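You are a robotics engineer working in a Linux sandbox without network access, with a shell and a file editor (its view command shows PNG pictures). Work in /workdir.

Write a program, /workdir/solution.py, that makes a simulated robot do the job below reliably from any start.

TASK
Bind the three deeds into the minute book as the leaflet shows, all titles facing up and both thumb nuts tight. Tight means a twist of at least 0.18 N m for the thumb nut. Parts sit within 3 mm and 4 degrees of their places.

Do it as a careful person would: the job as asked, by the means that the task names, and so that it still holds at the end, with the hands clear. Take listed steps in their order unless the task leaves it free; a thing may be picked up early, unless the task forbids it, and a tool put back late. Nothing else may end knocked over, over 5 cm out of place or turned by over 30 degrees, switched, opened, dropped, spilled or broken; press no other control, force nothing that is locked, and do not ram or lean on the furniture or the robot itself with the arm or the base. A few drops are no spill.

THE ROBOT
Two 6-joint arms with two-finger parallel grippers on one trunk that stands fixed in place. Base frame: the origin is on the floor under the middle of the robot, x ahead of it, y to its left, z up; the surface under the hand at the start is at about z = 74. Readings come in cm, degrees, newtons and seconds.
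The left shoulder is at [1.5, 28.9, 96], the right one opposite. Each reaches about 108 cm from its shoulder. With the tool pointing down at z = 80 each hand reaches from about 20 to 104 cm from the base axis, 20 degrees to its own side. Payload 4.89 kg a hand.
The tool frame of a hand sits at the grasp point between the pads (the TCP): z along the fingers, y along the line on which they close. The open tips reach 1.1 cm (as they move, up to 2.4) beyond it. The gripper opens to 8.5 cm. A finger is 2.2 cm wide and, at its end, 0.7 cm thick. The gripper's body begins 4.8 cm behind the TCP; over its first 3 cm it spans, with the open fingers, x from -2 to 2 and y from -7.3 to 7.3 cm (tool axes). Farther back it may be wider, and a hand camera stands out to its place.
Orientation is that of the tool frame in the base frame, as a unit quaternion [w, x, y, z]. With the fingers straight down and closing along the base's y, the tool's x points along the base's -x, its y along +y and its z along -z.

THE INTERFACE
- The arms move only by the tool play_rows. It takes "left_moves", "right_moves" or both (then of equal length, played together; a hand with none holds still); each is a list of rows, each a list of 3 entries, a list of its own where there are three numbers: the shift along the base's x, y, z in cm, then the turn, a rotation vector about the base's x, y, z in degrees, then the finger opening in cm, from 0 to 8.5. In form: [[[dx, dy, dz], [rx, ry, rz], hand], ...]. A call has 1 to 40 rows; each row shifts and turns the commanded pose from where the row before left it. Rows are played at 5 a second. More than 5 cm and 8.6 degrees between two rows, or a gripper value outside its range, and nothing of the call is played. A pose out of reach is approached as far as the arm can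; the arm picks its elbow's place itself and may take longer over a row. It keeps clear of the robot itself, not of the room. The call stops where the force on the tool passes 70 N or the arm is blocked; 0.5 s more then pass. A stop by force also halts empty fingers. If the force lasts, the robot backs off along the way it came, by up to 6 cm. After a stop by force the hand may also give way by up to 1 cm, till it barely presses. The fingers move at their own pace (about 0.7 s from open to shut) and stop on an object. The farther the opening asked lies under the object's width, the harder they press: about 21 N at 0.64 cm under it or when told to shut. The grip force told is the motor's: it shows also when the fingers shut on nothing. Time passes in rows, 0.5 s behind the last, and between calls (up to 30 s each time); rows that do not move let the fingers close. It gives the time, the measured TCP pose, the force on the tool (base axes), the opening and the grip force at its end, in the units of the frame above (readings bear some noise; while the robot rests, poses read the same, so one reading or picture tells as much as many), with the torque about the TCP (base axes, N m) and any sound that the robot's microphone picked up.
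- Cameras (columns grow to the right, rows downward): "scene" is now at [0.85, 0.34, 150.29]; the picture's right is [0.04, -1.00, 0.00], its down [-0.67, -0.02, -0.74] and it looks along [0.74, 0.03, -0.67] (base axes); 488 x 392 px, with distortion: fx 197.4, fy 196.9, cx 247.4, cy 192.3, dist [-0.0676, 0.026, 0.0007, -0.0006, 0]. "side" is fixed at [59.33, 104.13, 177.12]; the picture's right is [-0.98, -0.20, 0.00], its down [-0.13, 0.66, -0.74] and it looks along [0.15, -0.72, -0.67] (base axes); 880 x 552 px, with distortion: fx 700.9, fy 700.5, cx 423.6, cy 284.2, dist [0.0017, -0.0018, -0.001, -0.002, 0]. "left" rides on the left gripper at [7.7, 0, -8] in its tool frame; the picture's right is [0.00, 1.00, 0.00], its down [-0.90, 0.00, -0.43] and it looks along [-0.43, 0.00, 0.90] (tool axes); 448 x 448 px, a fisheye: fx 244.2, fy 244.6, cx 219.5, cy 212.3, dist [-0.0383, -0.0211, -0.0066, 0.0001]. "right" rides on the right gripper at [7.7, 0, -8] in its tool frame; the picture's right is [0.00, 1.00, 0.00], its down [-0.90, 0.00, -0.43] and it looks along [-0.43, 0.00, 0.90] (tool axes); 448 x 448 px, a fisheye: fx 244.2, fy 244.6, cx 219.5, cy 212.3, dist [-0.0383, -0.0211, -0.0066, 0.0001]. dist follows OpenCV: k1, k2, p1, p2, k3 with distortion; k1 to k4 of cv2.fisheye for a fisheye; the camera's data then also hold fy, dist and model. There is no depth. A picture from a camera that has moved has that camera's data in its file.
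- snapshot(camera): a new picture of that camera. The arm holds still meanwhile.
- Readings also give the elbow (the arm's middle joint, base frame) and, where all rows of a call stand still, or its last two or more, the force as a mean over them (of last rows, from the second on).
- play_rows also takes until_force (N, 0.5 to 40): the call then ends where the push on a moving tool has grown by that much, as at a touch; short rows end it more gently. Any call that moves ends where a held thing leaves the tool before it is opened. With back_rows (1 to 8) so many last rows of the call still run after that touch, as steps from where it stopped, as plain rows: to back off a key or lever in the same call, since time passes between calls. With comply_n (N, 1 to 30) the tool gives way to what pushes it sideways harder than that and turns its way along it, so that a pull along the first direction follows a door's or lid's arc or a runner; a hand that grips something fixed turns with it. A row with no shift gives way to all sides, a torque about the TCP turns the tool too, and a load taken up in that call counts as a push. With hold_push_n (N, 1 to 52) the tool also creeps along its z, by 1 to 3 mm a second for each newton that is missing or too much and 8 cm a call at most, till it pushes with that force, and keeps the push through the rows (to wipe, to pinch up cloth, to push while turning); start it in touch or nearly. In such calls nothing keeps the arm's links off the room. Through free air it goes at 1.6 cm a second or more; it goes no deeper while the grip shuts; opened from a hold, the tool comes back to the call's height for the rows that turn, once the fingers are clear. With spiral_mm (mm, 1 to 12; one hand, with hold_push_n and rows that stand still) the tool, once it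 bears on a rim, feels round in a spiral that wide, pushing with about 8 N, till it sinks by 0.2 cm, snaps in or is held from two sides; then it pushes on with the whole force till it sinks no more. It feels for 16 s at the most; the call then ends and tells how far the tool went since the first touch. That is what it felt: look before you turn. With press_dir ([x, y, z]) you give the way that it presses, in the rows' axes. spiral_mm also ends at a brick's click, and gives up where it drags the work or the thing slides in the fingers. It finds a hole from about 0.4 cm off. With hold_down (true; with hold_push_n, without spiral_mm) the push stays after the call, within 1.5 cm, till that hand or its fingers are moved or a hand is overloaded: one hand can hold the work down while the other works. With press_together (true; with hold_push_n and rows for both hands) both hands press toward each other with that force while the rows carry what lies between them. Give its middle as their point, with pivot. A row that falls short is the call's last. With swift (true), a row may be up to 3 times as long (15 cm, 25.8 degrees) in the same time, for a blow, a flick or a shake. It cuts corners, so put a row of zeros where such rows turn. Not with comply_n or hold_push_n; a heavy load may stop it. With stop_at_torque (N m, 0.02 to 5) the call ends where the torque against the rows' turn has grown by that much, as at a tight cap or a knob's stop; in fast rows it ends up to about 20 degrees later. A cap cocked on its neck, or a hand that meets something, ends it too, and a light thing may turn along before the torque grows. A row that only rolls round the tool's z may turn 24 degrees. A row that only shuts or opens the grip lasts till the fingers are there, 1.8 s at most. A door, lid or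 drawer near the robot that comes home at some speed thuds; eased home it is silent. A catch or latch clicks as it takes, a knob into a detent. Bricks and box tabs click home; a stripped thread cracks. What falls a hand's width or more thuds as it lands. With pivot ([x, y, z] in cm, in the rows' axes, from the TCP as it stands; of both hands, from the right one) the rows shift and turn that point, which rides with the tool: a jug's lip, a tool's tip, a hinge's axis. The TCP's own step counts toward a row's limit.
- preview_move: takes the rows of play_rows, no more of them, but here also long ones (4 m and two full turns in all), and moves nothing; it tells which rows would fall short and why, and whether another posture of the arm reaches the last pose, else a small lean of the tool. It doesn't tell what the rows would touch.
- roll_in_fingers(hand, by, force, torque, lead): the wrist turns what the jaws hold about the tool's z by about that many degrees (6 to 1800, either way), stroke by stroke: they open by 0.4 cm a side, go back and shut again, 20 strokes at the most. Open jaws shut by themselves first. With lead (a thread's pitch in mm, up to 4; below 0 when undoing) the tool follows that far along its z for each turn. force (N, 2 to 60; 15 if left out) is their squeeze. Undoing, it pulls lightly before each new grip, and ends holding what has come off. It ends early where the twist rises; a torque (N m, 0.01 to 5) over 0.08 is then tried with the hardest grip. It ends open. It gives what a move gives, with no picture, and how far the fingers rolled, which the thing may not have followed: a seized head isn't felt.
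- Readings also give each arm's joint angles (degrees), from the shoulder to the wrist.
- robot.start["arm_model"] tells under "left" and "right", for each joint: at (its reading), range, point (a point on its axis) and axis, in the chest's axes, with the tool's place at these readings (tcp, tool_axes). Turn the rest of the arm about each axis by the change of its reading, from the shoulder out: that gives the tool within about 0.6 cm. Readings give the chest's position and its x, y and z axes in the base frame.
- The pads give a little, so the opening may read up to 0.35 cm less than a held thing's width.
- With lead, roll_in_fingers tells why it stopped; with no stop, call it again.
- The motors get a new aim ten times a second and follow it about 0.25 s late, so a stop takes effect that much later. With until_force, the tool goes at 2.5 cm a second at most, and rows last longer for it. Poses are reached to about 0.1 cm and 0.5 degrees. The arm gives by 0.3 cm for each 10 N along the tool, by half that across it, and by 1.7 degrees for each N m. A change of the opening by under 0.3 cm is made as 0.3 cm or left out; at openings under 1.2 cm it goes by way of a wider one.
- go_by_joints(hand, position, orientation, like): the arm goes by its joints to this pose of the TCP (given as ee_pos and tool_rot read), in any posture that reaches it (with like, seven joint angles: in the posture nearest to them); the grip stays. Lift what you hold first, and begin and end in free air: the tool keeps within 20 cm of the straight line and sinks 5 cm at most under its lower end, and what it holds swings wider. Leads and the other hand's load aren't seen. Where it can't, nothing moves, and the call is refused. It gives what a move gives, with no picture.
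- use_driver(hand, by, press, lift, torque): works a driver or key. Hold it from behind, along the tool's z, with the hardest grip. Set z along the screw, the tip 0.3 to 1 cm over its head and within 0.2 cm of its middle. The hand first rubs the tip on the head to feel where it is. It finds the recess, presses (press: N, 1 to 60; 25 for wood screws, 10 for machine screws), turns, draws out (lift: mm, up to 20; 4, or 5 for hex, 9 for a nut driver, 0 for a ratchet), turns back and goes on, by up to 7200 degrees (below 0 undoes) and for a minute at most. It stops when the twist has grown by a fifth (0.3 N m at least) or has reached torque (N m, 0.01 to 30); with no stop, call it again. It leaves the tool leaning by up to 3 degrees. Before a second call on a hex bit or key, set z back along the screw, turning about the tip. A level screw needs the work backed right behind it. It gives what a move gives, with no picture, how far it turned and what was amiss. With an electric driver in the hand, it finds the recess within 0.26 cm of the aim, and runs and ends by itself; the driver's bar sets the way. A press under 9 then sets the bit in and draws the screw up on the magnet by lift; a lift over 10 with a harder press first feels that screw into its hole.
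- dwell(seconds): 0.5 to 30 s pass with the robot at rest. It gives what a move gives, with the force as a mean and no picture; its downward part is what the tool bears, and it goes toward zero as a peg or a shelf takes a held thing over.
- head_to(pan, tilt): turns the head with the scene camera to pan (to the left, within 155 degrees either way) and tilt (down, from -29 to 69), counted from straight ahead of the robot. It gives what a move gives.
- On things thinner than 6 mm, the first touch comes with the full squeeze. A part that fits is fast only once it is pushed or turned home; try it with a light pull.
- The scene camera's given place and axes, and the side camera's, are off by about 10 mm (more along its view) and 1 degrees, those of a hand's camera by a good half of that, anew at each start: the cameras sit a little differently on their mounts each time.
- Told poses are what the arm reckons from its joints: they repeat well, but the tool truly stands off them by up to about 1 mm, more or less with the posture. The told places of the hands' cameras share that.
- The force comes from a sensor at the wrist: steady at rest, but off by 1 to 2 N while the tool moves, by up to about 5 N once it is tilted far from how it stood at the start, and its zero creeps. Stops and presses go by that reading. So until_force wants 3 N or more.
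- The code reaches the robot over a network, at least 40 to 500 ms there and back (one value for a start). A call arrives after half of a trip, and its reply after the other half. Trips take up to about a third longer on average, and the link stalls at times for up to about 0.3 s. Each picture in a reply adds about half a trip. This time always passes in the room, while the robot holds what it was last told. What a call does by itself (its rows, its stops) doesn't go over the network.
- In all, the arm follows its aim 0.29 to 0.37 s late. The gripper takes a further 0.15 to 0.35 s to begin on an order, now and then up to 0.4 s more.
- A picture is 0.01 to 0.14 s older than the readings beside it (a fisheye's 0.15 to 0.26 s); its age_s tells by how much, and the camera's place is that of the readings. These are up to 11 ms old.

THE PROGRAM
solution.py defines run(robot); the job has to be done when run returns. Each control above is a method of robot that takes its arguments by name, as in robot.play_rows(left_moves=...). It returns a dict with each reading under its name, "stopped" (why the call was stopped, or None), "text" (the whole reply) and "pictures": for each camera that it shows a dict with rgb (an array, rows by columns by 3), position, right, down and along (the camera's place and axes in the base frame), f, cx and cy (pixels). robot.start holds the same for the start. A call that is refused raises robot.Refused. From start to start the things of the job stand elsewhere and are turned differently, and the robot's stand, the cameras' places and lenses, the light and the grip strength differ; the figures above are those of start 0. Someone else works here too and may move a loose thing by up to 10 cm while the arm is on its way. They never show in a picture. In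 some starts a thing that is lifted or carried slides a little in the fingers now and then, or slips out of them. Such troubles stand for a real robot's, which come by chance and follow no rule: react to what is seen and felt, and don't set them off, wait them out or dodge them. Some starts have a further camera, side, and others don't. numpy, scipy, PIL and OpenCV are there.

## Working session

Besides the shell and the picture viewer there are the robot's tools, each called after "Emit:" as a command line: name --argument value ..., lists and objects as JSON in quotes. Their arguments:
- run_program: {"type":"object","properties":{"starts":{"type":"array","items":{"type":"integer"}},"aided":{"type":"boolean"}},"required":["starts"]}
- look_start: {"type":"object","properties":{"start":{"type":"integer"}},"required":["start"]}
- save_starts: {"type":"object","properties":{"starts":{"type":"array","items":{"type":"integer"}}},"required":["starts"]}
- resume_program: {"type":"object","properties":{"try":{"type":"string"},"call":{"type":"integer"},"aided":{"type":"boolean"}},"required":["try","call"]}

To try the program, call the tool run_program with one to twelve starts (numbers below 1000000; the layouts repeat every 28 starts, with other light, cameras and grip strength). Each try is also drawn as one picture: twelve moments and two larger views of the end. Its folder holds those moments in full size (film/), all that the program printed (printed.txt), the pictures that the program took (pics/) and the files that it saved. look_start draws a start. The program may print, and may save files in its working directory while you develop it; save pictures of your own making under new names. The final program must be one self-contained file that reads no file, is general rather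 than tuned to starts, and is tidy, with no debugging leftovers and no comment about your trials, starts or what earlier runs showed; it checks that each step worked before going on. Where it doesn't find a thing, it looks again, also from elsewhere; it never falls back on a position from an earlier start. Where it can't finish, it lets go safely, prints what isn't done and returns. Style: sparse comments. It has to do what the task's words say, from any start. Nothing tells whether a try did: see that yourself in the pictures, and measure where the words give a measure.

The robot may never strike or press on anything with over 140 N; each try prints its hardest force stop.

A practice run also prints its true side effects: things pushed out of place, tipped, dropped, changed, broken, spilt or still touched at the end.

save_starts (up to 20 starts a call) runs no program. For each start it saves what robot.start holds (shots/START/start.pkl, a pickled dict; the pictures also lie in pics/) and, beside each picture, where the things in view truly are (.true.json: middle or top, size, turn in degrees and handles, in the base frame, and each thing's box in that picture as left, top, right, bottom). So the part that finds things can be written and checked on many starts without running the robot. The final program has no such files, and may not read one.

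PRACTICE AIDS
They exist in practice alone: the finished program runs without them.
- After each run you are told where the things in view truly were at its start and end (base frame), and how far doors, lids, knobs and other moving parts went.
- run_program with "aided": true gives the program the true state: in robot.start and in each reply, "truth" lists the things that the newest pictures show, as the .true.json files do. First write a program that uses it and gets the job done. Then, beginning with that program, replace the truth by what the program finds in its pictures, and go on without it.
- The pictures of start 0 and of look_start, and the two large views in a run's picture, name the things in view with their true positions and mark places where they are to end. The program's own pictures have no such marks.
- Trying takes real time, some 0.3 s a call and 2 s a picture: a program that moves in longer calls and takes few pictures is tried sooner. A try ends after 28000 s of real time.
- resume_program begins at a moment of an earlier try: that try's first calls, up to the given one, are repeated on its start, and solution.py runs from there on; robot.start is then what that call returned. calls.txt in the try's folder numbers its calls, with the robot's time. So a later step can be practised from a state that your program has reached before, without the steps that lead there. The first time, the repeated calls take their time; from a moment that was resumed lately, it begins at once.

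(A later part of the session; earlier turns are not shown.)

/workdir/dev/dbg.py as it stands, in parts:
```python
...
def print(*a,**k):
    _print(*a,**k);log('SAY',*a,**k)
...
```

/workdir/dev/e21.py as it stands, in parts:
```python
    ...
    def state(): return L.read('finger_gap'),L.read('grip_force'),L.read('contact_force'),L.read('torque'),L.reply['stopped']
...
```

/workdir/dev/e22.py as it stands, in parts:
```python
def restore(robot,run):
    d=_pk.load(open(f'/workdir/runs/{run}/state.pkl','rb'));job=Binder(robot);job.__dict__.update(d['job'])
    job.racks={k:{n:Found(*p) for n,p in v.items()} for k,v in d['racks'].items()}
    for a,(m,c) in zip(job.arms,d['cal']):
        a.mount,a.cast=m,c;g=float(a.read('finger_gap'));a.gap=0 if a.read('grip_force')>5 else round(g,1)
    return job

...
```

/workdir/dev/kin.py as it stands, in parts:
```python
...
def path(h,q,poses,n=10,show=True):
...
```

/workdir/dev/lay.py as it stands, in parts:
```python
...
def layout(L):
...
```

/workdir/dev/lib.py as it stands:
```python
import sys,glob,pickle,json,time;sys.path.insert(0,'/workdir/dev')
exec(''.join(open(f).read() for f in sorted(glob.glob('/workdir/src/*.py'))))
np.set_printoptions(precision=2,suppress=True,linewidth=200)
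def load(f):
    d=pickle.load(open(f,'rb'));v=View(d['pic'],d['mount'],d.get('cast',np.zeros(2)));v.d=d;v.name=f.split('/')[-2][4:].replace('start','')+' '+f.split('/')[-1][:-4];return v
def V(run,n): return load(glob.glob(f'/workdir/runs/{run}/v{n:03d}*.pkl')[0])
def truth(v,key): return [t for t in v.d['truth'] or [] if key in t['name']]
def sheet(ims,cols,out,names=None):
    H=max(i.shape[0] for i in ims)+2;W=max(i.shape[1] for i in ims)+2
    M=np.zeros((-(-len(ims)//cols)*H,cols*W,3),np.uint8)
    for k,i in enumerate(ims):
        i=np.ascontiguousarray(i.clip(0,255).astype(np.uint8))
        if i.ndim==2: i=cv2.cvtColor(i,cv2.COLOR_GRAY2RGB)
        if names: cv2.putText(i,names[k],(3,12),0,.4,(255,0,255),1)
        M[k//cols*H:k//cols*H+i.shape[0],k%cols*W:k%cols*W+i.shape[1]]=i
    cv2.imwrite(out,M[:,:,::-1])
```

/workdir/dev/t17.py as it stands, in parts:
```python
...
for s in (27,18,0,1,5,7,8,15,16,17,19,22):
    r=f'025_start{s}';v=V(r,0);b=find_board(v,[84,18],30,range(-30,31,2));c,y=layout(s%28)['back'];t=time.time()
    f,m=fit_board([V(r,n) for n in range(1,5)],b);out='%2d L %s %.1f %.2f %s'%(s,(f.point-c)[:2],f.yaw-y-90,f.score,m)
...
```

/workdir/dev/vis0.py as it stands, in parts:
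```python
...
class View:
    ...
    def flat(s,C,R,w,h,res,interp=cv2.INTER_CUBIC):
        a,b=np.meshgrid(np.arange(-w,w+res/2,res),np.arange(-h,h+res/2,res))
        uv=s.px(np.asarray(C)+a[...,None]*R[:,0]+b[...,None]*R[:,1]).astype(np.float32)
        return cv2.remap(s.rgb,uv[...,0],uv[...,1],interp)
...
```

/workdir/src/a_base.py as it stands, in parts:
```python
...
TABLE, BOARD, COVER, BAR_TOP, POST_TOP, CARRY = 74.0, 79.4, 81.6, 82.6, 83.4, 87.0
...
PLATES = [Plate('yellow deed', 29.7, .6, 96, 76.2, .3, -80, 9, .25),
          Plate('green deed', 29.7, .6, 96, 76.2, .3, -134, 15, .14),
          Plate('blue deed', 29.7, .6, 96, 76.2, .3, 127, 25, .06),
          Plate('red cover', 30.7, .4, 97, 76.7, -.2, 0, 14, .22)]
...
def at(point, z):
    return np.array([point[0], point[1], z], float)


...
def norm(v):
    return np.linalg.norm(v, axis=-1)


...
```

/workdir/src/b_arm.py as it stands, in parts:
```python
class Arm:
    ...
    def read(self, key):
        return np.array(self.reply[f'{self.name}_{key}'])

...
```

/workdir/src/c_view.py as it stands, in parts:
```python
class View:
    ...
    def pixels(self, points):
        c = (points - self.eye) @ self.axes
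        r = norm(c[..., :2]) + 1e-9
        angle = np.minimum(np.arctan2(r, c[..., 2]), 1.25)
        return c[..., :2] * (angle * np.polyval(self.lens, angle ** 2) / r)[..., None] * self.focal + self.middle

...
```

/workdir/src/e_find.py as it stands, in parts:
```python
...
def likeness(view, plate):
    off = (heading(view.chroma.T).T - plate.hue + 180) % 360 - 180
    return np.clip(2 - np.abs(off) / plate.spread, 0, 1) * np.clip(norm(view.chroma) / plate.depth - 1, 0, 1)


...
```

```bash
cd /workdir; for s in 0 1 7 15 16 17 19 22; do echo "=== $s"; awk '/STEP fit_bar/{f=1} /STEP screw/{f=0} f' runs/025_start$s/printed.txt | awk '/find_holes/{n=NR} {a[NR]=$0} END{for(i=n-2;i<=NR-1&&i<n+20;i++)print a[i]}' | grep -v FIND | sed -E 's/^LOOK.*(clamp bar[^;]*;).*/\1/; s/dR \[[^]]*\] //; s/ g .*//' | cut -c1-120; done
```

```text
=== 0
  t=443 l [95.72  4.36 86.31] dP [ 0.01 -0.07  0.02] F [1.6, 0.2, -2.6] M [-0.24, 0.09, -0.2]
clamp bar [95.8, 3.3, 84.4] y-95.0 t5.0 z[83.7, 85.0];
  t=445 l [95.7   4.37 85.81] dP [-0.01 -0.06  0.27] F [0.8, 0.4, 4.1] M [-0.1, 0.14, -0.18]
  t=446 l [95.7   4.38 85.81] dP [ 0.06 -0.02  0.27] F [0.9, 0.7, 3.9] M [-0.15, 0.14, -0.18]
  t=447 l [95.71  4.37 85.81] dP [-0.03  0.05  0.27] F [0.0, 2.9, 4.7] M [-0.11, 0.17, -0.21]
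  t=448 l [95.8   4.31 85.79] dP [-0.05 -0.1   0.25] F [-1.3, 1.1, 5.3] M [-0.26, 0.21, -0.21]
  t=449 l [95.83  4.32 85.8 ] dP [ 0.01 -0.22  0.26] F [3.3, -0.9, 5.6] M [-0.22, 0.1, -0.21]
  t=450 l [95.73  4.46 85.79] dP [ 0.03 -0.15  0.25] F [2.5, -1.1, 3.5] M [-0.22, 0.11, -0.19]
  t=450 l [95.68  4.47 85.79] dP [ 0.11 -0.09  0.25] F [3.4, 0.4, 3.5] M [-0.31, 0.11, -0.18]
  t=451 l [95.65  4.47 85.79] dP [0.15 0.03 0.25] F [3.2, 2.1, 4.0] M [-0.33, 0.1, -0.18]
  t=452 l [95.55  4.22 85.52] dP [ 0.02 -0.08 -0.02] F [1.4, 1.1, -2.3] M [-0.21, 0.13, -0.22]
  t=454 l [95.54  4.22 85.21] dP [ 0.01 -0.08  0.02] F [2.0, 1.2, -1.5] M [-0.18, 0.13, -0.24]
  t=455 l [95.53  4.24 84.88] dP [ 0.   -0.06  0.04] F [1.4, 1.1, 0.5] M [-0.25, 0.14, -0.25]
  t=456 l [95.53  4.24 84.87] dP [ 0.   -0.06  0.38] F [1.1, 0.5, 7.0] M [-0.16, 0.17, -0.21]
  t=457 l [95.53  4.24 84.87] dP [ 0.07 -0.03  0.38] F [-0.2, 1.3, 7.4] M [-0.24, 0.19, -0.34]
  t=458 l [95.53  4.24 84.87] dP [-0.03  0.05  0.38] F [0.3, 2.9, 6.7] M [-0.34, 0.2, -0.29]
  t=459 l [95.55  4.24 84.87] dP [-0.12 -0.04  0.38] F [-2.4, 0.9, 7.1] M [-0.29, 0.26, -0.12]
  t=460 l [95.55  4.24 84.87] dP [-0.09 -0.17  0.38] F [-2.8, -0.4, 7.7] M [-0.26, 0.24, -0.21]
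  t=460 l [95.54  4.28 84.86] dP [ 0.02 -0.2   0.37] F [1.6, -2.0, 6.3] M [-0.32, 0.13, -0.19]
  t=461 l [95.5   4.38 84.41] dP [ 0.11 -0.05 -0.08] F [2.0, 0.4, -2.1] M [-0.21, 0.08, -0.17]
  t=463 l [95.4   4.36 84.5 ] dP [ 0.01 -0.07  0.01] F [1.5, 0.6, -1.3] M [-0.23, 0.1, -0.19]
=== 1
  t=471 l [92.54 20.68 86.42] dP [-0.04  0.1   0.02] F [-0.4, -0.2, -0.7] M [0.12, -0.12, 0.02]
clamp bar [92.5, 19.9, 84.0] y91.0 t0.0 z[83.5, 84.5];
  t=473 l [92.54 20.69 85.71] dP [-0.04  0.11  0.06] F [-0.3, 0.2, -0.1] M [0.14, -0.1, 0.04]
  t=474 l [92.54 20.7  85.37] dP [-0.04  0.12  0.07] F [-0.4, 0.3, -0.1] M [0.15, -0.11, 0.04]
  t=476 l [92.55 20.7  85.35] dP [-0.03  0.12  0.4 ] F [-1.4, -0.2, 6.1] M [0.2, -0.06, 0.02]
  t=476 l [92.53 20.7  85.35] dP [0.02 0.15 0.4 ] F [2.0, 0.1, 6.0] M [0.1, -0.16, 0.06]
  t=478 l [92.55 20.7  85.35] dP [-0.06  0.23  0.4 ] F [-2.9, 1.8, 6.3] M [0.19, -0.01, 0.03]
  t=479 l [92.59 20.7  85.35] dP [-0.13  0.14  0.4 ] F [-4.3, -0.6, 6.4] M [0.12, -0.02, -0.04]
  t=480 l [92.59 20.7  85.35] dP [-0.1   0.01  0.4 ] F [-3.6, -2.7, 6.0] M [0.12, -0.05, 0.02]
  t=481 l [92.5  20.87 85.  ] dP [-0.07  0.11  0.05] F [-0.3, -0.9, -0.8] M [0.1, -0.11, 0.03]
  t=482 l [92.5  20.87 84.64] dP [-0.07  0.11  0.04] F [-0.4, -0.4, -0.8] M [0.15, -0.12, 0.04]
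  t=484 l [92.5  20.86 84.64] dP [-0.07  0.1   0.04] F [-0.5, -0.2, 0.2] M [0.13, -0.13, 0.05]
=== 7
  t=453 l [95.71 20.26 86.51] dP [-0.   -0.02  0.02] F [-1.4, -0.5, 0.0] M [0.04, -0.12, 0.22]
clamp bar [95.6, 19.4, 84.4] y-94.0 t0.0 z[83.8, 84.9];
  t=455 l [95.73 20.26 85.73] dP [ 0.02 -0.02 -0.01] F [-1.7, -0.2, -0.4] M [-0.02, -0.15, 0.27]
  t=456 l [95.76 20.26 85.34] dP [ 0.05 -0.02 -0.05] F [-1.8, -0.2, -0.1] M [0.01, -0.16, 0.29]
  t=457 l [95.74 20.24 85.04] dP [ 0.03 -0.04 -0.  ] F [-1.7, -0.6, 0.0] M [0.06, -0.16, 0.27]
  t=458 l [95.75 20.24 84.63] dP [ 0.04 -0.04 -0.06] F [-1.4, -0.1, 0.1] M [0.03, -0.12, 0.25]
  t=460 l [95.74 20.24 84.64] dP [ 0.03 -0.04 -0.05] F [-1.2, -0.2, 0.9] M [0.01, -0.11, 0.23]
=== 15
  t=458 l [92.01 12.9  86.3 ] dP [-0.01 -0.04 -0.07] F [-0.9, 0.4, -1.6] M [-0.1, -0.06, 0.11]
clamp bar [92.1, 12.1, 84.2] y-89.0 t0.0 z[83.7, 84.7];
  t=459 l [92.02 12.92 85.56] dP [-0.   -0.02 -0.06] F [-1.7, 1.8, -0.8] M [0.06, -0.12, 0.18]
  t=460 l [92.04 12.93 85.23] dP [ 0.02 -0.01 -0.04] F [-1.7, 0.8, -1.2] M [-0.05, -0.13, 0.19]
  t=462 l [92.05 12.95 85.03] dP [0.03 0.01 0.11] F [-2.1, 0.5, 1.9] M [0.03, -0.17, 0.22]
  t=463 l [91.94 12.96 85.01] dP [-0.01  0.05  0.09] F [-0.7, 0.3, 1.7] M [-0.24, -0.21, 0.27]
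  t=464 l [91.94 12.95 85.01] dP [-0.11  0.12  0.09] F [-2.3, 2.3, 2.1] M [-0.18, -0.17, 0.21]
  t=464 l [92.09 12.94 85.02] dP [-0.07  0.02  0.1 ] F [-3.9, 2.2, 2.3] M [-0.17, -0.12, 0.12]
  t=465 l [92.08 12.97 85.  ] dP [-0.05 -0.08  0.08] F [-1.3, -1.2, 1.8] M [-0.31, -0.14, 0.21]
  t=466 l [92.05 13.08 84.87] dP [ 0.04 -0.04 -0.05] F [-1.9, 0.9, -1.9] M [-0.15, -0.14, 0.2]
  t=467 l [92.06 13.09 84.52] dP [ 0.05 -0.03 -0.05] F [-1.8, 1.0, -1.4] M [-0.14, -0.15, 0.19]
  t=469 l [92.07 13.09 84.51] dP [ 0.06 -0.03 -0.06] F [-1.7, 0.8, -0.4] M [-0.1, -0.15, 0.19]
=== 16
  t=447 l [98.74 17.22 86.42] dP [-0.03 -0.09  0.03] F [1.9, 1.6, 0.1] M [0.0, 0.18, -0.21]
clamp bar [99.0, 16.4, 84.3] y-94.0 t9.0 z[83.6, 85.0];
  t=448 l [98.71 17.23 86.07] dP [-0.06 -0.08  0.43] F [2.3, -1.1, 8.5] M [0.12, 0.24, -0.25]
  t=450 l [98.67 17.24 86.06] dP [-0.03 -0.04  0.42] F [4.1, 0.4, 7.6] M [0.18, 0.2, -0.3]
  t=450 l [98.68 17.24 86.06] dP [-0.12  0.04  0.42] F [1.7, 2.4, 7.6] M [-0.05, 0.25, -0.26]
  t=452 l [98.7  17.23 86.06] dP [-0.21 -0.06  0.42] F [-1.8, 0.8, 8.5] M [0.14, 0.34, -0.26]
  t=452 l [98.72 17.24 86.07] dP [-0.16 -0.18  0.43] F [-1.7, -0.9, 9.3] M [0.11, 0.34, -0.27]
  t=454 l [98.71 17.33 86.07] dP [-0.05 -0.16  0.43] F [2.1, -2.3, 7.6] M [-0.01, 0.23, -0.25]
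  t=454 l [98.66 17.38 86.06] dP [ 0.03 -0.06  0.42] F [3.6, -0.2, 6.9] M [0.01, 0.25, -0.31]
  t=456 l [98.47 17.36 85.96] dP [-0.09  0.04  0.32] F [-2.6, 2.5, 8.2] M [0.07, 0.3, -0.24]
  t=456 l [98.47 17.29 85.62] dP [-0.12  0.11 -0.02] F [-1.2, 3.8, -0.9] M [0.14, 0.36, -0.34]
  t=458 l [98.49 17.29 85.48] dP [-0.1   0.11  0.19] F [-3.2, 3.3, 3.1] M [0.2, 0.39, -0.29]
  t=459 l [98.48 17.29 85.47] dP [-0.04  0.14  0.18] F [-0.5, 5.5, 2.6] M [0.14, 0.35, -0.46]
  t=460 l [98.49 17.28 85.46] dP [-0.13  0.21  0.17] F [-3.2, 5.4, 1.6] M [0.19, 0.37, -0.25]
  t=461 l [98.5  17.28 85.46] dP [-0.23  0.12  0.17] F [-5.9, 5.5, 2.9] M [0.2, 0.46, -0.22]
  t=462 l [98.5  17.28 85.45] dP [-0.2  -0.01  0.16] F [-5.5, 1.8, 3.0] M [0.15, 0.45, -0.29]
  t=463 l [98.49 17.27 85.13] dP [-0.21 -0.02  0.19] F [-5.0, 1.9, 2.7] M [-0.05, 0.38, -0.24]
  t=464 l [98.48 17.27 85.13] dP [-0.15  0.01  0.19] F [-3.4, 2.2, 4.0] M [0.05, 0.34, -0.4]
  t=465 l [98.49 17.27 85.13] dP [-0.24  0.09  0.19] F [-5.8, 4.1, 4.5] M [0.03, 0.43, -0.24]
  t=466 l [98.51 17.26 85.13] dP [-0.33 -0.01  0.19] F [-10.4, 4.5, 5.4] M [0.05, 0.55, -0.37]
  t=467 l [98.5  17.26 85.13] dP [-0.31 -0.14  0.19] F [-9.6, 0.4, 5.7] M [0.09, 0.5, -0.28]
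=== 17
  t=479 l [91.92  3.7  86.56] dP [-0.01  0.01  0.05] F [-0.1, 0.6, -4.2] M [-0.39, 0.03, 0.05]
clamp bar [91.8, 3.0, 84.4] y86.0 t0.0 z[83.8, 84.9];
  t=481 l [91.88  3.7  85.99] dP [-0.05  0.01  0.23] F [-1.1, 0.7, 0.2] M [-0.33, 0.05, 0.0]
  t=482 l [91.8   3.74 85.72] dP [-0.06  0.08 -0.04] F [0.0, 0.7, -3.9] M [-0.26, 0.04, 0.03]
  t=484 l [91.79  3.71 85.42] dP [-0.07  0.05  0.01] F [0.1, 0.5, -3.9] M [-0.35, 0.06, 0.04]
  t=485 l [91.79  3.71 85.12] dP [-0.07  0.05  0.06] F [0.2, 0.4, -2.8] M [-0.37, 0.05, 0.05]
  t=487 l [91.79  3.71 85.12] dP [-0.07  0.05  0.41] F [-1.4, 0.0, 3.9] M [-0.38, 0.05, 0.06]
  t=488 l [91.79  3.71 85.12] dP [-0.    0.08  0.41] F [1.2, 1.4, 4.1] M [-0.33, -0.02, 0.04]
  t=489 l [91.8   3.71 85.12] dP [-0.09  0.16  0.41] F [-2.0, 2.1, 3.9] M [-0.47, 0.07, 0.03]
  t=490 l [91.87  3.72 85.16] dP [-0.13  0.08  0.45] F [-3.5, 1.9, 3.8] M [-0.27, 0.14, -0.07]
  t=491 l [91.88  3.72 85.15] dP [-0.09 -0.05  0.44] F [-3.4, -1.9, 3.6] M [-0.37, 0.16, -0.11]
  t=492 l [91.87  3.73 85.16] dP [ 0.02 -0.11  0.45] F [-0.6, -2.3, 3.5] M [-0.34, 0.05, -0.02]
  t=493 l [91.74  3.83 84.68] dP [ 0.02  0.04 -0.03] F [3.8, -0.4, -3.4] M [-0.29, -0.05, -0.09]
  t=496 l [91.74  3.84 84.72] dP [0.02 0.05 0.01] F [-0.1, -0.3, -2.8] M [-0.27, 0.01, 0.04]
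=== 19
  t=508 l [92.36 27.37 86.53] dP [0.04 0.01 0.06] F [1.0, -0.9, -0.6] M [0.18, 0.08, -0.08]
clamp bar [92.4, 26.6, 84.3] y-87.0 t0.0 z[83.8, 84.8];
  t=510 l [92.39 27.39 86.02] dP [0.07 0.03 0.3 ] F [2.7, -1.0, 5.2] M [0.12, 0.1, -0.11]
  t=512 l [92.39 27.39 86.01] dP [0.14 0.06 0.29] F [2.5, -1.0, 5.3] M [0.16, 0.09, -0.1]
  t=513 l [92.38 27.39 86.01] dP [0.03 0.14 0.29] F [2.3, 0.9, 5.1] M [0.07, 0.15, -0.15]
  t=514 l [92.44 27.4  86.01] dP [-0.02  0.06  0.29] F [-2.7, -0.2, 6.6] M [0.15, 0.23, -0.11]
  t=515 l [92.43 27.4  86.01] dP [-0.   -0.07  0.29] F [-0.8, -2.4, 6.3] M [0.26, 0.16, -0.01]
  t=516 l [92.42 27.44 86.  ] dP [ 0.11 -0.1   0.28] F [1.3, -3.6, 4.3] M [0.1, 0.11, -0.06]
  t=517 l [92.19 27.47 85.75] dP [ 0.01 -0.02  0.03] F [2.1, -1.0, -0.1] M [0.29, 0.09, -0.14]
  t=519 l [92.22 27.48 85.34] dP [ 0.04 -0.01 -0.03] F [1.5, -0.9, -0.7] M [0.17, 0.1, -0.1]
  t=520 l [92.23 27.45 85.14] dP [ 0.05 -0.04  0.12] F [0.7, -1.2, 2.4] M [0.25, 0.09, -0.07]
  t=521 l [92.25 27.43 84.81] dP [ 0.07 -0.06  0.14] F [0.8, -1.5, 2.4] M [0.22, 0.05, -0.05]
  t=523 l [92.24 27.42 84.71] dP [ 0.06 -0.07  0.04] F [0.9, -1.1, 0.0] M [0.16, 0.06, -0.06]
=== 22
  t=443 l [96.93 15.9  86.5 ] dP [-0.11  0.02  0.02] F [-1.1, -0.3, 0.2] M [0.12, -0.06, 0.1]
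clamp bar [97.1, 15.2, 84.4] y-95.0 t5.0 z[83.8, 84.9];
  t=445 l [96.97 15.89 85.77] dP [-0.07  0.01  0.04] F [-1.2, -0.7, 0.2] M [0.16, -0.07, 0.13]
  t=446 l [96.98 15.87 85.43] dP [-0.06 -0.01  0.05] F [-0.9, -0.3, 0.7] M [0.17, -0.05, 0.09]
  t=447 l [96.99 15.86 85.08] dP [-0.05 -0.02  0.05] F [-1.0, -0.5, 0.6] M [0.18, -0.05, 0.1]
  t=448 l [96.95 15.93 84.69] dP [-0.09  0.05  0.01] F [-1.0, -0.4, 0.7] M [0.17, -0.04, 0.1]
  t=450 l [96.95 15.93 84.7 ] dP [-0.09  0.05  0.02] F [-1.1, -0.1, 1.3] M [0.12, -0.07, 0.12]
```

```bash
cd /workdir; f(){ sed -n "$2p" runs/025_start$1/printed.txt | sed -E 's/dR \[[^]]*\] //; s/ M \[[^]]*\]//; s/(yellow|green|blue|red) [^;]*;//g' | cut -c1-240; }; echo 8; f 8 198,211; echo 19; f 19 183,195; echo 15; f 15 166,190
```

```text
8
LOOK v027 left |     clamp bar [61.4, 23.4, 74.5] y-76.0 t0.0 z[74.0, 75.0]; thumb nut [61.0, 50.8, 74.8] y14.0 t0.0 z[74.0, 75.6]; thumb nut [67.9, -0.7, 74.8] y-16.0 t0.0 z[74.0, 75.6]; back board [79.0, 29.5, 81.2] y-87.0 t0.0 z[79.0, 83
FIND find_nut Found(point=([60.93, 50.81, 74.  ]), yaw=0, score=np.float32(0.97352725)) 0.1s
FIND find_nut None 0.0s
FIND find_bar None 0.6s
  t=356 l [67.56 54.68 89.98] dP [-0.04  0.02 -0.02] F [-0.7, 0.1, 0.0] g 3.52 0.1
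LOOK v028 left |     clamp bar [61.4, 23.4, 74.5] y-76.0 t0.0 z[74.0, 75.0]; thumb nut [61.0, 50.8, 74.8] y14.0 t0.0 z[74.0, 75.6]; thumb nut [67.9, -0.7, 74.8] y-16.0 t0.0 z[74.0, 75.6]; back board [79.0, 29.5, 81.2] y-87.0 t0.0 z[79.0, 83
FIND find_nut Found(point=([60.87, 50.72, 74.  ]), yaw=0, score=np.float32(0.9959392)) 0.0s
STEP take left thumb nut t=356
  t=358 l [60.86 50.7  89.53] dP [-0.01 -0.02  0.03] F [-0.1, 0.3, -0.5] g 3.52 0.1
  t=359 l [60.87 50.72 87.04] dP [0.   0.   0.04] F [-0.5, 0.2, -0.4] g 3.52 0.0
  t=364 l [60.92 50.7  76.62] dP [ 0.05 -0.02  0.05] F [-0.2, 0.2, 0.3] g 3.52 0.1
  t=366 l [60.92 50.7  76.62] dP [ 0.05 -0.02  0.05] F [-0.2, 0.3, 0.4] g 0.0 26.2
  t=368 l [60.92 50.7  76.62] dP [ 0.05 -0.02  0.05] F [-0.3, 0.4, 0.4] g 3.49 0.0
the thumb nut was missed; trying again
19
LOOK v027 left |     clamp bar [66.4, 33.4, 74.5] y90.0 t0.0 z[74.0, 75.0]; thumb nut [61.4, 37.3, 74.8] y-175.0 t0.0 z[74.0, 75.6]; thumb nut [64.5, 13.3, 74.8] y42.0 t0.0 z[74.0, 75.6]; back board [83.1, 26.4, 81.2] y-88.0 t0.0 z[79.0, 83
FIND find_nut Found(point=([61.44, 37.29, 74.  ]), yaw=0, score=np.float32(0.7435871)) 0.1s
FIND find_bar Found(point=([66.39, 33.24, 74.  ]), yaw=(90.0), score=(0.6161277444352194)) 0.5s
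FIND find_nut None 0.0s
  t=348 l [68.81 39.3  89.98] dP [-0.07  0.02 -0.02] F [0.1, 0.0, 0.5] g 3.48 0.1
LOOK v028 left |     clamp bar [66.4, 33.4, 74.5] y90.0 t0.0 z[74.0, 75.0]; thumb nut [61.4, 37.3, 74.8] y-175.0 t0.0 z[74.0, 75.6]; thumb nut [64.5, 13.3, 74.8] y42.0 t0.0 z[74.0, 75.6]; back board [83.1, 26.4, 81.2] y-88.0 t0.0 z[79.0, 83
FIND find_nut Found(point=([61.32, 37.23, 74.  ]), yaw=0, score=np.float32(0.69084275)) 0.0s
STEP take left thumb nut t=348
  t=351 l [61.3  37.21 89.47] dP [-0.02 -0.02 -0.03] F [0.6, 0.6, -0.3] g 3.48 0.0
  t=352 l [61.28 37.3  87.05] dP [-0.04  0.07  0.05] F [-0.1, 0.2, 0.6] g 3.48 0.0
  t=357 l [61.3  37.26 77.84] dP [0. 0. 0.] F [0.1, -0.1, 1.9] g 3.48 0.4 NOTOK q [ -9  28   0 115 143  90   6] stopped in row 21 (left hand): the force on the tool changed by as much as was asked; the commanded pose now lies on the row's l
  t=358 l [61.3  37.27 77.84] dP [0.   0.01 0.  ] F [-0.2, 0.5, 0.8] g 3.48 0.1
the thumb nut was missed; trying again
15
  t=283 l [68.44 11.77 83.54] dP [ 0.01 -0.02  0.04] F [-1.0, -1.7, -2.5] g 0.99 0.1
LOOK v025 right |     clamp bar [67.6, 23.5, 74.5] y-77.0 t0.0 z[74.0, 75.0]; thumb nut [65.1, -3.7, 74.8] y-122.0 t0.0 z[74.0, 75.6]; back board [82.8, 12.1, 81.2] y-89.0 t0.0 z[79.0, 83.4];
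  t=285 r [ 82.12   6.54 107.93] dP [ 0.02  0.04 -0.07] F [-1.2, -0.3, 0.0] g 1.22 0.1
  t=290 r [ 54.97 -49.99 111.98] dP [-0.03  0.01 -0.02] F [-0.1, 0.2, -0.2] g 1.22 0.2
  t=292 l [ 68.41  11.77 104.04] dP [-0.02 -0.02  0.04] F [-1.3, -2.0, -2.4] g 0.99 0.1
  t=299 l [ 50.01  28.61 121.73] dP [ 0.01  0.01 -0.07] F [0.0, 0.4, -0.6] g 0.99 0.1
  t=301 l [ 55.03  50.   111.92] dP [ 0.03 -0.   -0.08] F [0.1, -0.3, 0.2] g 0.99 0.1
STEP fetch thumb nut t=301
  t=304 l [ 73.53  31.97 114.38] dP [0.03 0.04 0.02] F [-0.3, 0.7, -0.5] g 8.51 0.0
LOOK v026 left |     clamp bar [67.6, 23.5, 74.5] y-77.0 t0.0 z[74.0, 75.0]; thumb nut [65.1, -3.7, 74.8] y-122.0 t0.0 z[74.0, 75.6]; back board [82.8, 12.1, 81.2] y-89.0 t0.0 z[79.0, 83.4];
FIND find_nut Found(point=([96.16, 27.63, 74.  ]), yaw=0, score=np.float32(0.46670705)) 0.1s
FIND find_nut None 0.0s
FIND find_bar None 0.5s
the thumb nut cannot be reached; trying again
  t=313 l [ 55.02  50.03 111.97] dP [ 0.02  0.03 -0.03] F [0.1, -0.3, -0.7] g 8.51 0.0
STEP fetch thumb nut t=313
  t=316 l [ 73.54  32.01 114.33] dP [ 0.04  0.08 -0.03] F [-0.9, 0.4, -0.4] g 8.51 0.0
LOOK v027 left |     clamp bar [67.6, 23.5, 74.5] y-77.0 t0.0 z[74.0, 75.0]; thumb nut [65.1, -3.7, 74.8] y-122.0 t0.0 z[74.0, 75.6]; back board [82.8, 12.1, 81.2] y-89.0 t0.0 z[79.0, 83.4];
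FIND find_nut None 0.1s
  t=318 l [ 54.99  50.07 112.04] dP [-0.01  0.07  0.04] F [-0.5, -0.3, -0.2] g 8.51 0.0
  t=323 r [ 74.19  -8.13 114.42] dP [-0.01 -0.07  0.06] F [-0.9, -0.9, 0.0] g 8.51 0.1
LOOK v028 right |     clamp bar [67.6, 23.5, 74.5] y-77.0 t0.0 z[74.0, 75.0]; thumb nut [65.1, -3.7, 74.8] y-122.0 t0.0 z[74.0, 75.6]; thumb nut [86.1, -6.9, 74.8] y-106.0 t0.0 z[74.0, 75.6]; back board [82.8, 12.1, 81.2] y-89.0 t0.0 z[79.0
FIND find_nut Found(point=([86.03, -6.91, 74.  ]), yaw=0, score=np.float32(0.99330056)) 0.1s
FIND find_nut None 0.0s
FIND find_bar None 0.5s
```

```bash
cd /workdir; cat > dev/t20.py <<'E'
from lib import *
import re
ims=[];names=[]
for s in (0,1,5,7,16,22):
    run=f'025_start{s}';st=pickle.load(open(f'/workdir/runs/{run}/state.pkl','rb'))['job']
    L=open(f'/workdir/runs/{run}/printed.txt').read().split('\n');name=None;lay=False
    for i,l in enumerate(L):
        if l.startswith('STEP thread_plate'): name=[p for p in PLATES if p.name in l][0];lay=True
        elif l.startswith('STEP'): lay=False
        if lay and l.startswith('LOOK') and not L[i+1].startswith('FIND'):
            v=V(run,int(l[6:9]));k=PLATES.index(name);top=BOARD+sum(p.thick for p in PLATES[:k+1])
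            c=at(st['book']+st['B']@[5,0,0],top)
            ims.append(v.flat(c,st['B'],(9,18),.1)[::-1,::-1]);names.append(v.name)
            posts=np.array([at(st['book']+st['B']@[9.3,y,0],POST_TOP-.3) for y in(-4,4)])
            like=likeness(v,name)
            print(v.name,name.name,[v.flat(p,st['B'],(.12,.12),.04,like).mean().round(2) for p in posts],[v.flat(p,st['B'],(1,1),.04,like).mean().round(2) for p in posts])
sheet(ims,4,'/workdir/w/laid.png',names)
E
cd dev; python3 t20.py
```

```text
0 v013 yellow deed [np.float32(0.18), np.float32(0.16)] [np.float32(0.94), np.float32(0.94)]
0 v017 green deed [np.float32(0.34), np.float32(0.38)] [np.float32(0.79), np.float32(0.9)]
0 v021 blue deed [np.float32(0.09), np.float32(0.01)] [np.float32(0.95), np.float32(0.92)]
0 v027 red cover [np.float32(0.01), np.float32(0.01)] [np.float32(0.8), np.float32(0.9)]
1 v013 yellow deed [np.float32(0.19), np.float32(0.23)] [np.float32(0.92), np.float32(0.92)]
1 v021 green deed [np.float32(0.07), np.float32(0.13)] [np.float32(0.79), np.float32(0.8)]
1 v026 blue deed [np.float32(0.17), np.float32(0.0)] [np.float32(0.97), np.float32(0.93)]
1 v030 red cover [np.float32(0.0), np.float32(0.0)] [np.float32(0.9), np.float32(0.88)]
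7 v013 yellow deed [np.float32(0.16), np.float32(0.09)] [np.float32(0.95), np.float32(0.94)]
7 v017 green deed [np.float32(0.0), np.float32(0.07)] [np.float32(0.74), np.float32(0.73)]
7 v021 blue deed [np.float32(0.0), np.float32(0.0)] [np.float32(0.94), np.float32(0.93)]
7 v025 red cover [np.float32(0.0), np.float32(0.05)] [np.float32(0.9), np.float32(0.88)]
16 v014 yellow deed [np.float32(0.19), np.float32(0.24)] [np.float32(0.93), np.float32(0.91)]
16 v018 green deed [np.float32(0.0), np.float32(0.01)] [np.float32(0.65), np.float32(0.64)]
16 v023 blue deed [np.float32(0.39), np.float32(0.3)] [np.float32(0.94), np.float32(0.94)]
16 v027 red cover [np.float32(0.0), np.float32(0.0)] [np.float32(0.89), np.float32(0.85)]
22 v013 yellow deed [np.float32(0.08), np.float32(0.02)] [np.float32(0.94), np.float32(0.92)]
22 v019 green deed [np.float32(0.0), np.float32(0.0)] [np.float32(0.85), np.float32(0.82)]
22 v023 blue deed [np.float32(0.01), np.float32(0.0)] [np.float32(0.94), np.float32(0.94)]
22 v027 red cover [np.float32(0.0), np.float32(0.0)] [np.float32(0.9), np.float32(0.88)]
```

View /workdir/w/laid.png

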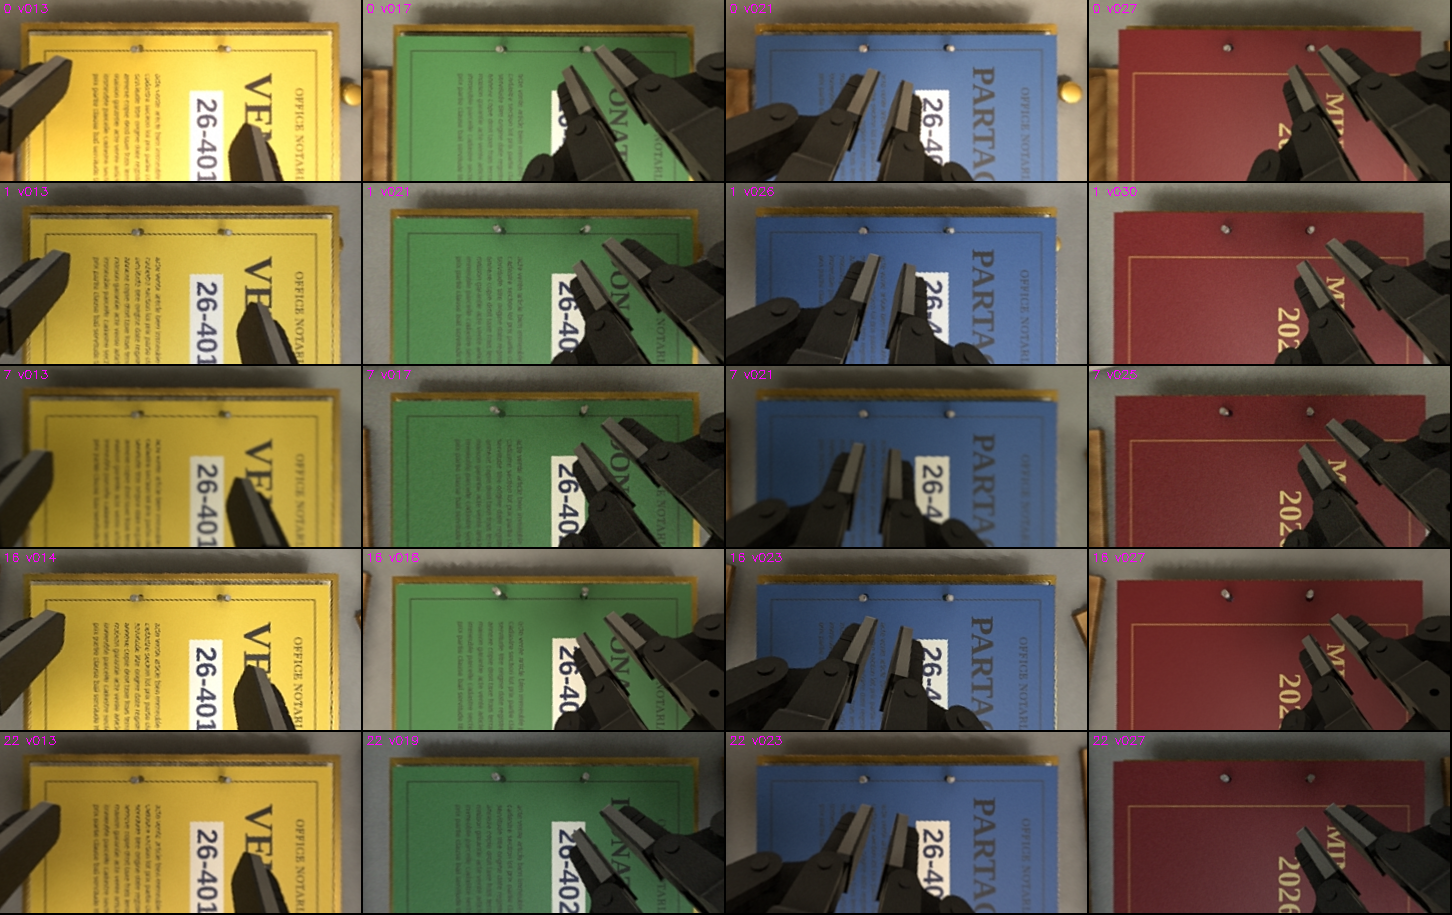

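```bash
cd /workdir; cat dev/lay.py; python3 - <<'E'
import sys,os;sys.path.insert(0,'dev')
from lay import layout
for L in sorted(map(int,os.listdir('shots'))):
    th=layout(L)
    if L<28 or L in (46,47,48,53,57,63,67,68,74,75,76,81): print(L,*['%s %5.1f %4.0f'%(k[0],th[k][0][1]-th['back'][0][1],th[k][1]) for k in('yellow','blue','green','red') if k in th],sep=' | ')
E
sed -n 1,60p dev/t19.py
```

```text
import json,glob,numpy as np
def layout(L):
    th={'nuts':[]}
    for s in (L,L+28,L+56):
      for f in glob.glob(f'/workdir/shots/{s}/pics/*.true.json'):
        for t in json.load(open(f))['things']:
            if t['name']=='thumb nut':
                if all(np.hypot(*(np.array(t['centre'])-n)[:2])>1 for n in th['nuts']): th['nuts'].append(np.array(t['centre']))
            else: th[t['name'].split()[0]]=(np.array(t['centre']),t['yaw'])
    if 'back' not in th: th['back']=(np.array([83.1,26.4,81.2]),-88)
    return th
0 | y -36.5    1 | b -27.5    1 | g  23.3  175 | r  32.3  175
1 | y -36.8   -3 | b -27.8   -3 | g  28.0 -172 | r  37.0 -172
2 | y -31.5   -5 | b -22.5   -5 | g  29.8  177 | r  38.8  177
3 | y -38.5  -21 | b -30.0  -21 | g  27.4  177 | r  36.4  177
4 | y -37.6  -10 | b -28.8  -10 | g  28.9 -174 | r  37.8 -174
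5 | y -37.5    3 | b -28.5    3 | g  27.0  173 | r  36.0  173
6 | y -38.5    5 | b -29.6    5 | g  22.0  178 | r  31.0  178
7 | y -38.0   16 | b -29.4   16 | g  25.7  177 | r  34.7  177
8 | y -37.8    4 | b -28.8    4 | g  25.9 -161 | r  34.5 -161
9 | y -39.3  -16 | b -30.7  -16 | g  29.6  165 | r  38.3  165
10 | y -37.6   -9 | b -28.7   -9 | g  29.0  159 | r  37.4  159
11 | y -38.4    7 | b -29.4    7 | g  27.5  172 | r  36.4  172
12 | y -35.1  -14 | b -26.3  -14 | g  28.1  171 | r  37.0  171
13 | y -36.3  -16 | b -27.6  -16 | g  30.1  161 | r  38.6  161
14 | y -33.0    2 | b -24.0    2 | g  22.7 -175 | r  31.7 -175
15 | y -36.3   -7 | b -27.3   -7 | g  29.8  168 | r  38.6  168
16 | y -37.5   20 | b -29.0   20 | g  27.1  167 | r  35.9  167
17 | y -37.6    6 | b -28.7    6 | g  26.4 -177 | r  35.4 -177
18 | y -39.4  -11 | b -30.5  -11 | g  30.0  172 | r  38.9  172
19 | y -37.4   15 | b -28.7   15 | g  29.5 -165 | r  38.2 -165
20 | y -36.5   -6 | b -27.5   -6 | g  31.1 -168 | r  39.9 -168
21 | y -37.1    2 | b -28.1    2 | g  29.5 -176 | r  38.5 -176
22 | y -35.2   -1 | b -26.2   -1 | g  27.5  178 | r  36.5  178
23 | y -38.0   -7 | b -29.0   -7 | g  29.5 -177 | r  38.5 -177
24 | y -32.8   -3 | b -23.8   -3 | g  28.8  167 | r  37.6  167
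25 | y -38.8   17 | b -30.1   17 | g  28.9  164 | r  37.5  164
26 | y -34.4   -6 | b -25.4   -6 | g  28.5  180 | r  37.5  180
27 | y -38.6   13 | b -29.8   13 | g  23.1 -168 | r  31.8 -168
46 | y -39.4  -11 | b -30.5  -11 | g  30.0  172 | r  38.9  172
47 | y -37.4   15 | b -28.7   15 | g  29.5 -165 | r  38.2 -165
48 | y -36.5   -6 | b -27.5   -6 | g  31.1 -168 | r  39.9 -168
53 | y -38.8   17 | b -30.1   17 | g  28.9  164 | r  37.5  164
57 | y -43.3   -3 | b -34.3   -3 | g  21.5 -172 | r  30.5 -172
63 | y -44.2   16 | b -35.6   16 | g  19.5  177 | r  28.5  177
67 | y -51.7    7 | b -42.7    7 | g  14.2  172 | r  23.1  172
68 | y -35.1  -14 | b -26.3  -14 | g  28.1  171 | r  37.0  171
74 | y -39.4  -11 | b -30.5  -11 | g  30.0  172 | r  38.9  172
75 | y -37.4   15 | b -28.7   15 | g  29.5 -165 | r  38.2 -165
76 | y -36.5   -6 | b -27.5   -6 | g  31.1 -168 | r  39.9 -168
81 | y -38.8   17 | b -30.1   17 | g  28.9  164 | r  37.5  164
exec(open('/workdir/dev/lib.py').read())
import re
from lay import layout
for f in sorted(glob.glob(f'/workdir/runs/{sys.argv[1]}_*/')):
    s=int(f.split('start')[1][:-1]);c,y=layout(s%28)['back'];B=rot(z=y+90);out='%3d'%s
    lines=open(f+('log.txt' if glob.glob(f+'log.txt') else 'printed.txt')).read().split('\n');i=0;name=None
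    for i,l in enumerate(lines):
        if l.startswith('STEP lay') or l.startswith('STEP fit_bar'): name=l.split()[2] if 'lay' in l else 'clamp'
        if l.startswith('FIND find_holes [[') and all(x.startswith('  t=') for x in lines[i+1:i+4]):
            look=[x for x in lines[:i] if x.startswith('LOOK')][-1];v=V(f.split('/')[-2],int(look.split()[1][1:4]));t=truth(v,name)
            P=[]
            for x in lines[i+1:]:
                m=re.match(r'  t=\d+ \w \[(.*?)\] dP \[(.*?)\].* g ([\d.]+)',x)
                if not m or (P and float(m[3])>g+.3): break
                g=float(m[3]);P.append(np.array(m[1].split(),float)-np.array(m[2].split(),float))
            out+=' |%s n%2d feel %s'%(name[0],len(P),((P[-1]-P[0])@B)[:2].round(2))
            if t:
                t=t[0];h=np.array(t['centre'])+(0 if name=='clamp' else (9.3*toward(t['yaw']+90)));out+=' true %s z%.1f t%d'%((((h-c)@B)[:2]-[9.3,0]).round(1),t['foot_top_z'][0],t['tilt'])
    print(out.replace('[ ','[').replace('  ',' '))
```

```bash
cd /workdir/dev; cat > t21.py <<'E'
from lib import *
import os
ims=[];names=[]
for run in sorted(glob.glob('/workdir/runs/025_*')+glob.glob('/workdir/runs/022_*')):
    r=os.path.basename(run)
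    if r[:3]=='022' and os.path.exists(run.replace('022','025')): continue
    v=V(r,1)
    t=truth(v,'leaflet')
    if not t: v=V(r,0);t=truth(v,'leaflet')
    if not t: print('none',r);continue
    uv=v.pixels(np.array(t[0]['centre'])).astype(int)
    im=np.pad(v.rgb,((100,100),(100,100),(0,0)))[uv[1]+100-55:uv[1]+100+55,uv[0]+100-80:uv[0]+100+80]
    ims.append(cv2.resize(im,None,fx=2.2,fy=2.2,interpolation=cv2.INTER_CUBIC));names.append(v.name)
sheet(ims,4,'/workdir/w/leaf.png',names)
E
python3 t21.py
```

```text
none 022_start10
none 022_start24Traceback (most recent call last):
  File "/workdir/dev/t21.py", line 7, in <module>
    v=V(r,1)
  File "/workdir/dev/lib.py", line 6, in V
    def V(run,n): return load(glob.glob(f'/workdir/runs/{run}/v{n:03d}*.pkl')[0])
                              ~~~~~~~~~~~~~~~~~~~~~~~~~~~~~~~~~~~~~~~~~~~~~~~^^^
IndexError: list index out of range
```

View /workdir/w/leaf.png

```text
The path /workdir/w/leaf.png does not exist. Please provide a valid path.
```

```bash
cd /workdir/dev; cat > t21.py <<'E'
from lib import *
import os
ims=[];names=[];done=set()
for run in sorted(glob.glob('/workdir/runs/02[1-5]_*'),reverse=True):
    r=os.path.basename(run)
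    if r[4:] in done: continue
    best=None
    for f in sorted(glob.glob(run+'/v*.pkl'))[:12]:
        v=load(f);t=truth(v,'leaflet')
        if t:
            c=np.array(t[0]['centre']);uv=v.pixels(c);sc=norm(c-v.eye)+.2*max(0,norm(uv-v.middle)-120)
            if best is None or sc<best[0]: best=sc,v,uv.astype(int)
    if not best: continue
    _,v,uv=best;done.add(r[4:])
    im=np.pad(v.rgb,((100,100),(100,100),(0,0)))[uv[1]+100-55:uv[1]+100+55,uv[0]+100-80:uv[0]+100+80]
    ims.append(cv2.resize(im,None,fx=2.2,fy=2.2,interpolation=cv2.INTER_CUBIC));names.append(v.name)
sheet(ims,4,'/workdir/w/leaf.png',names)
E
python3 t21.py
```

```text
(no output)
```

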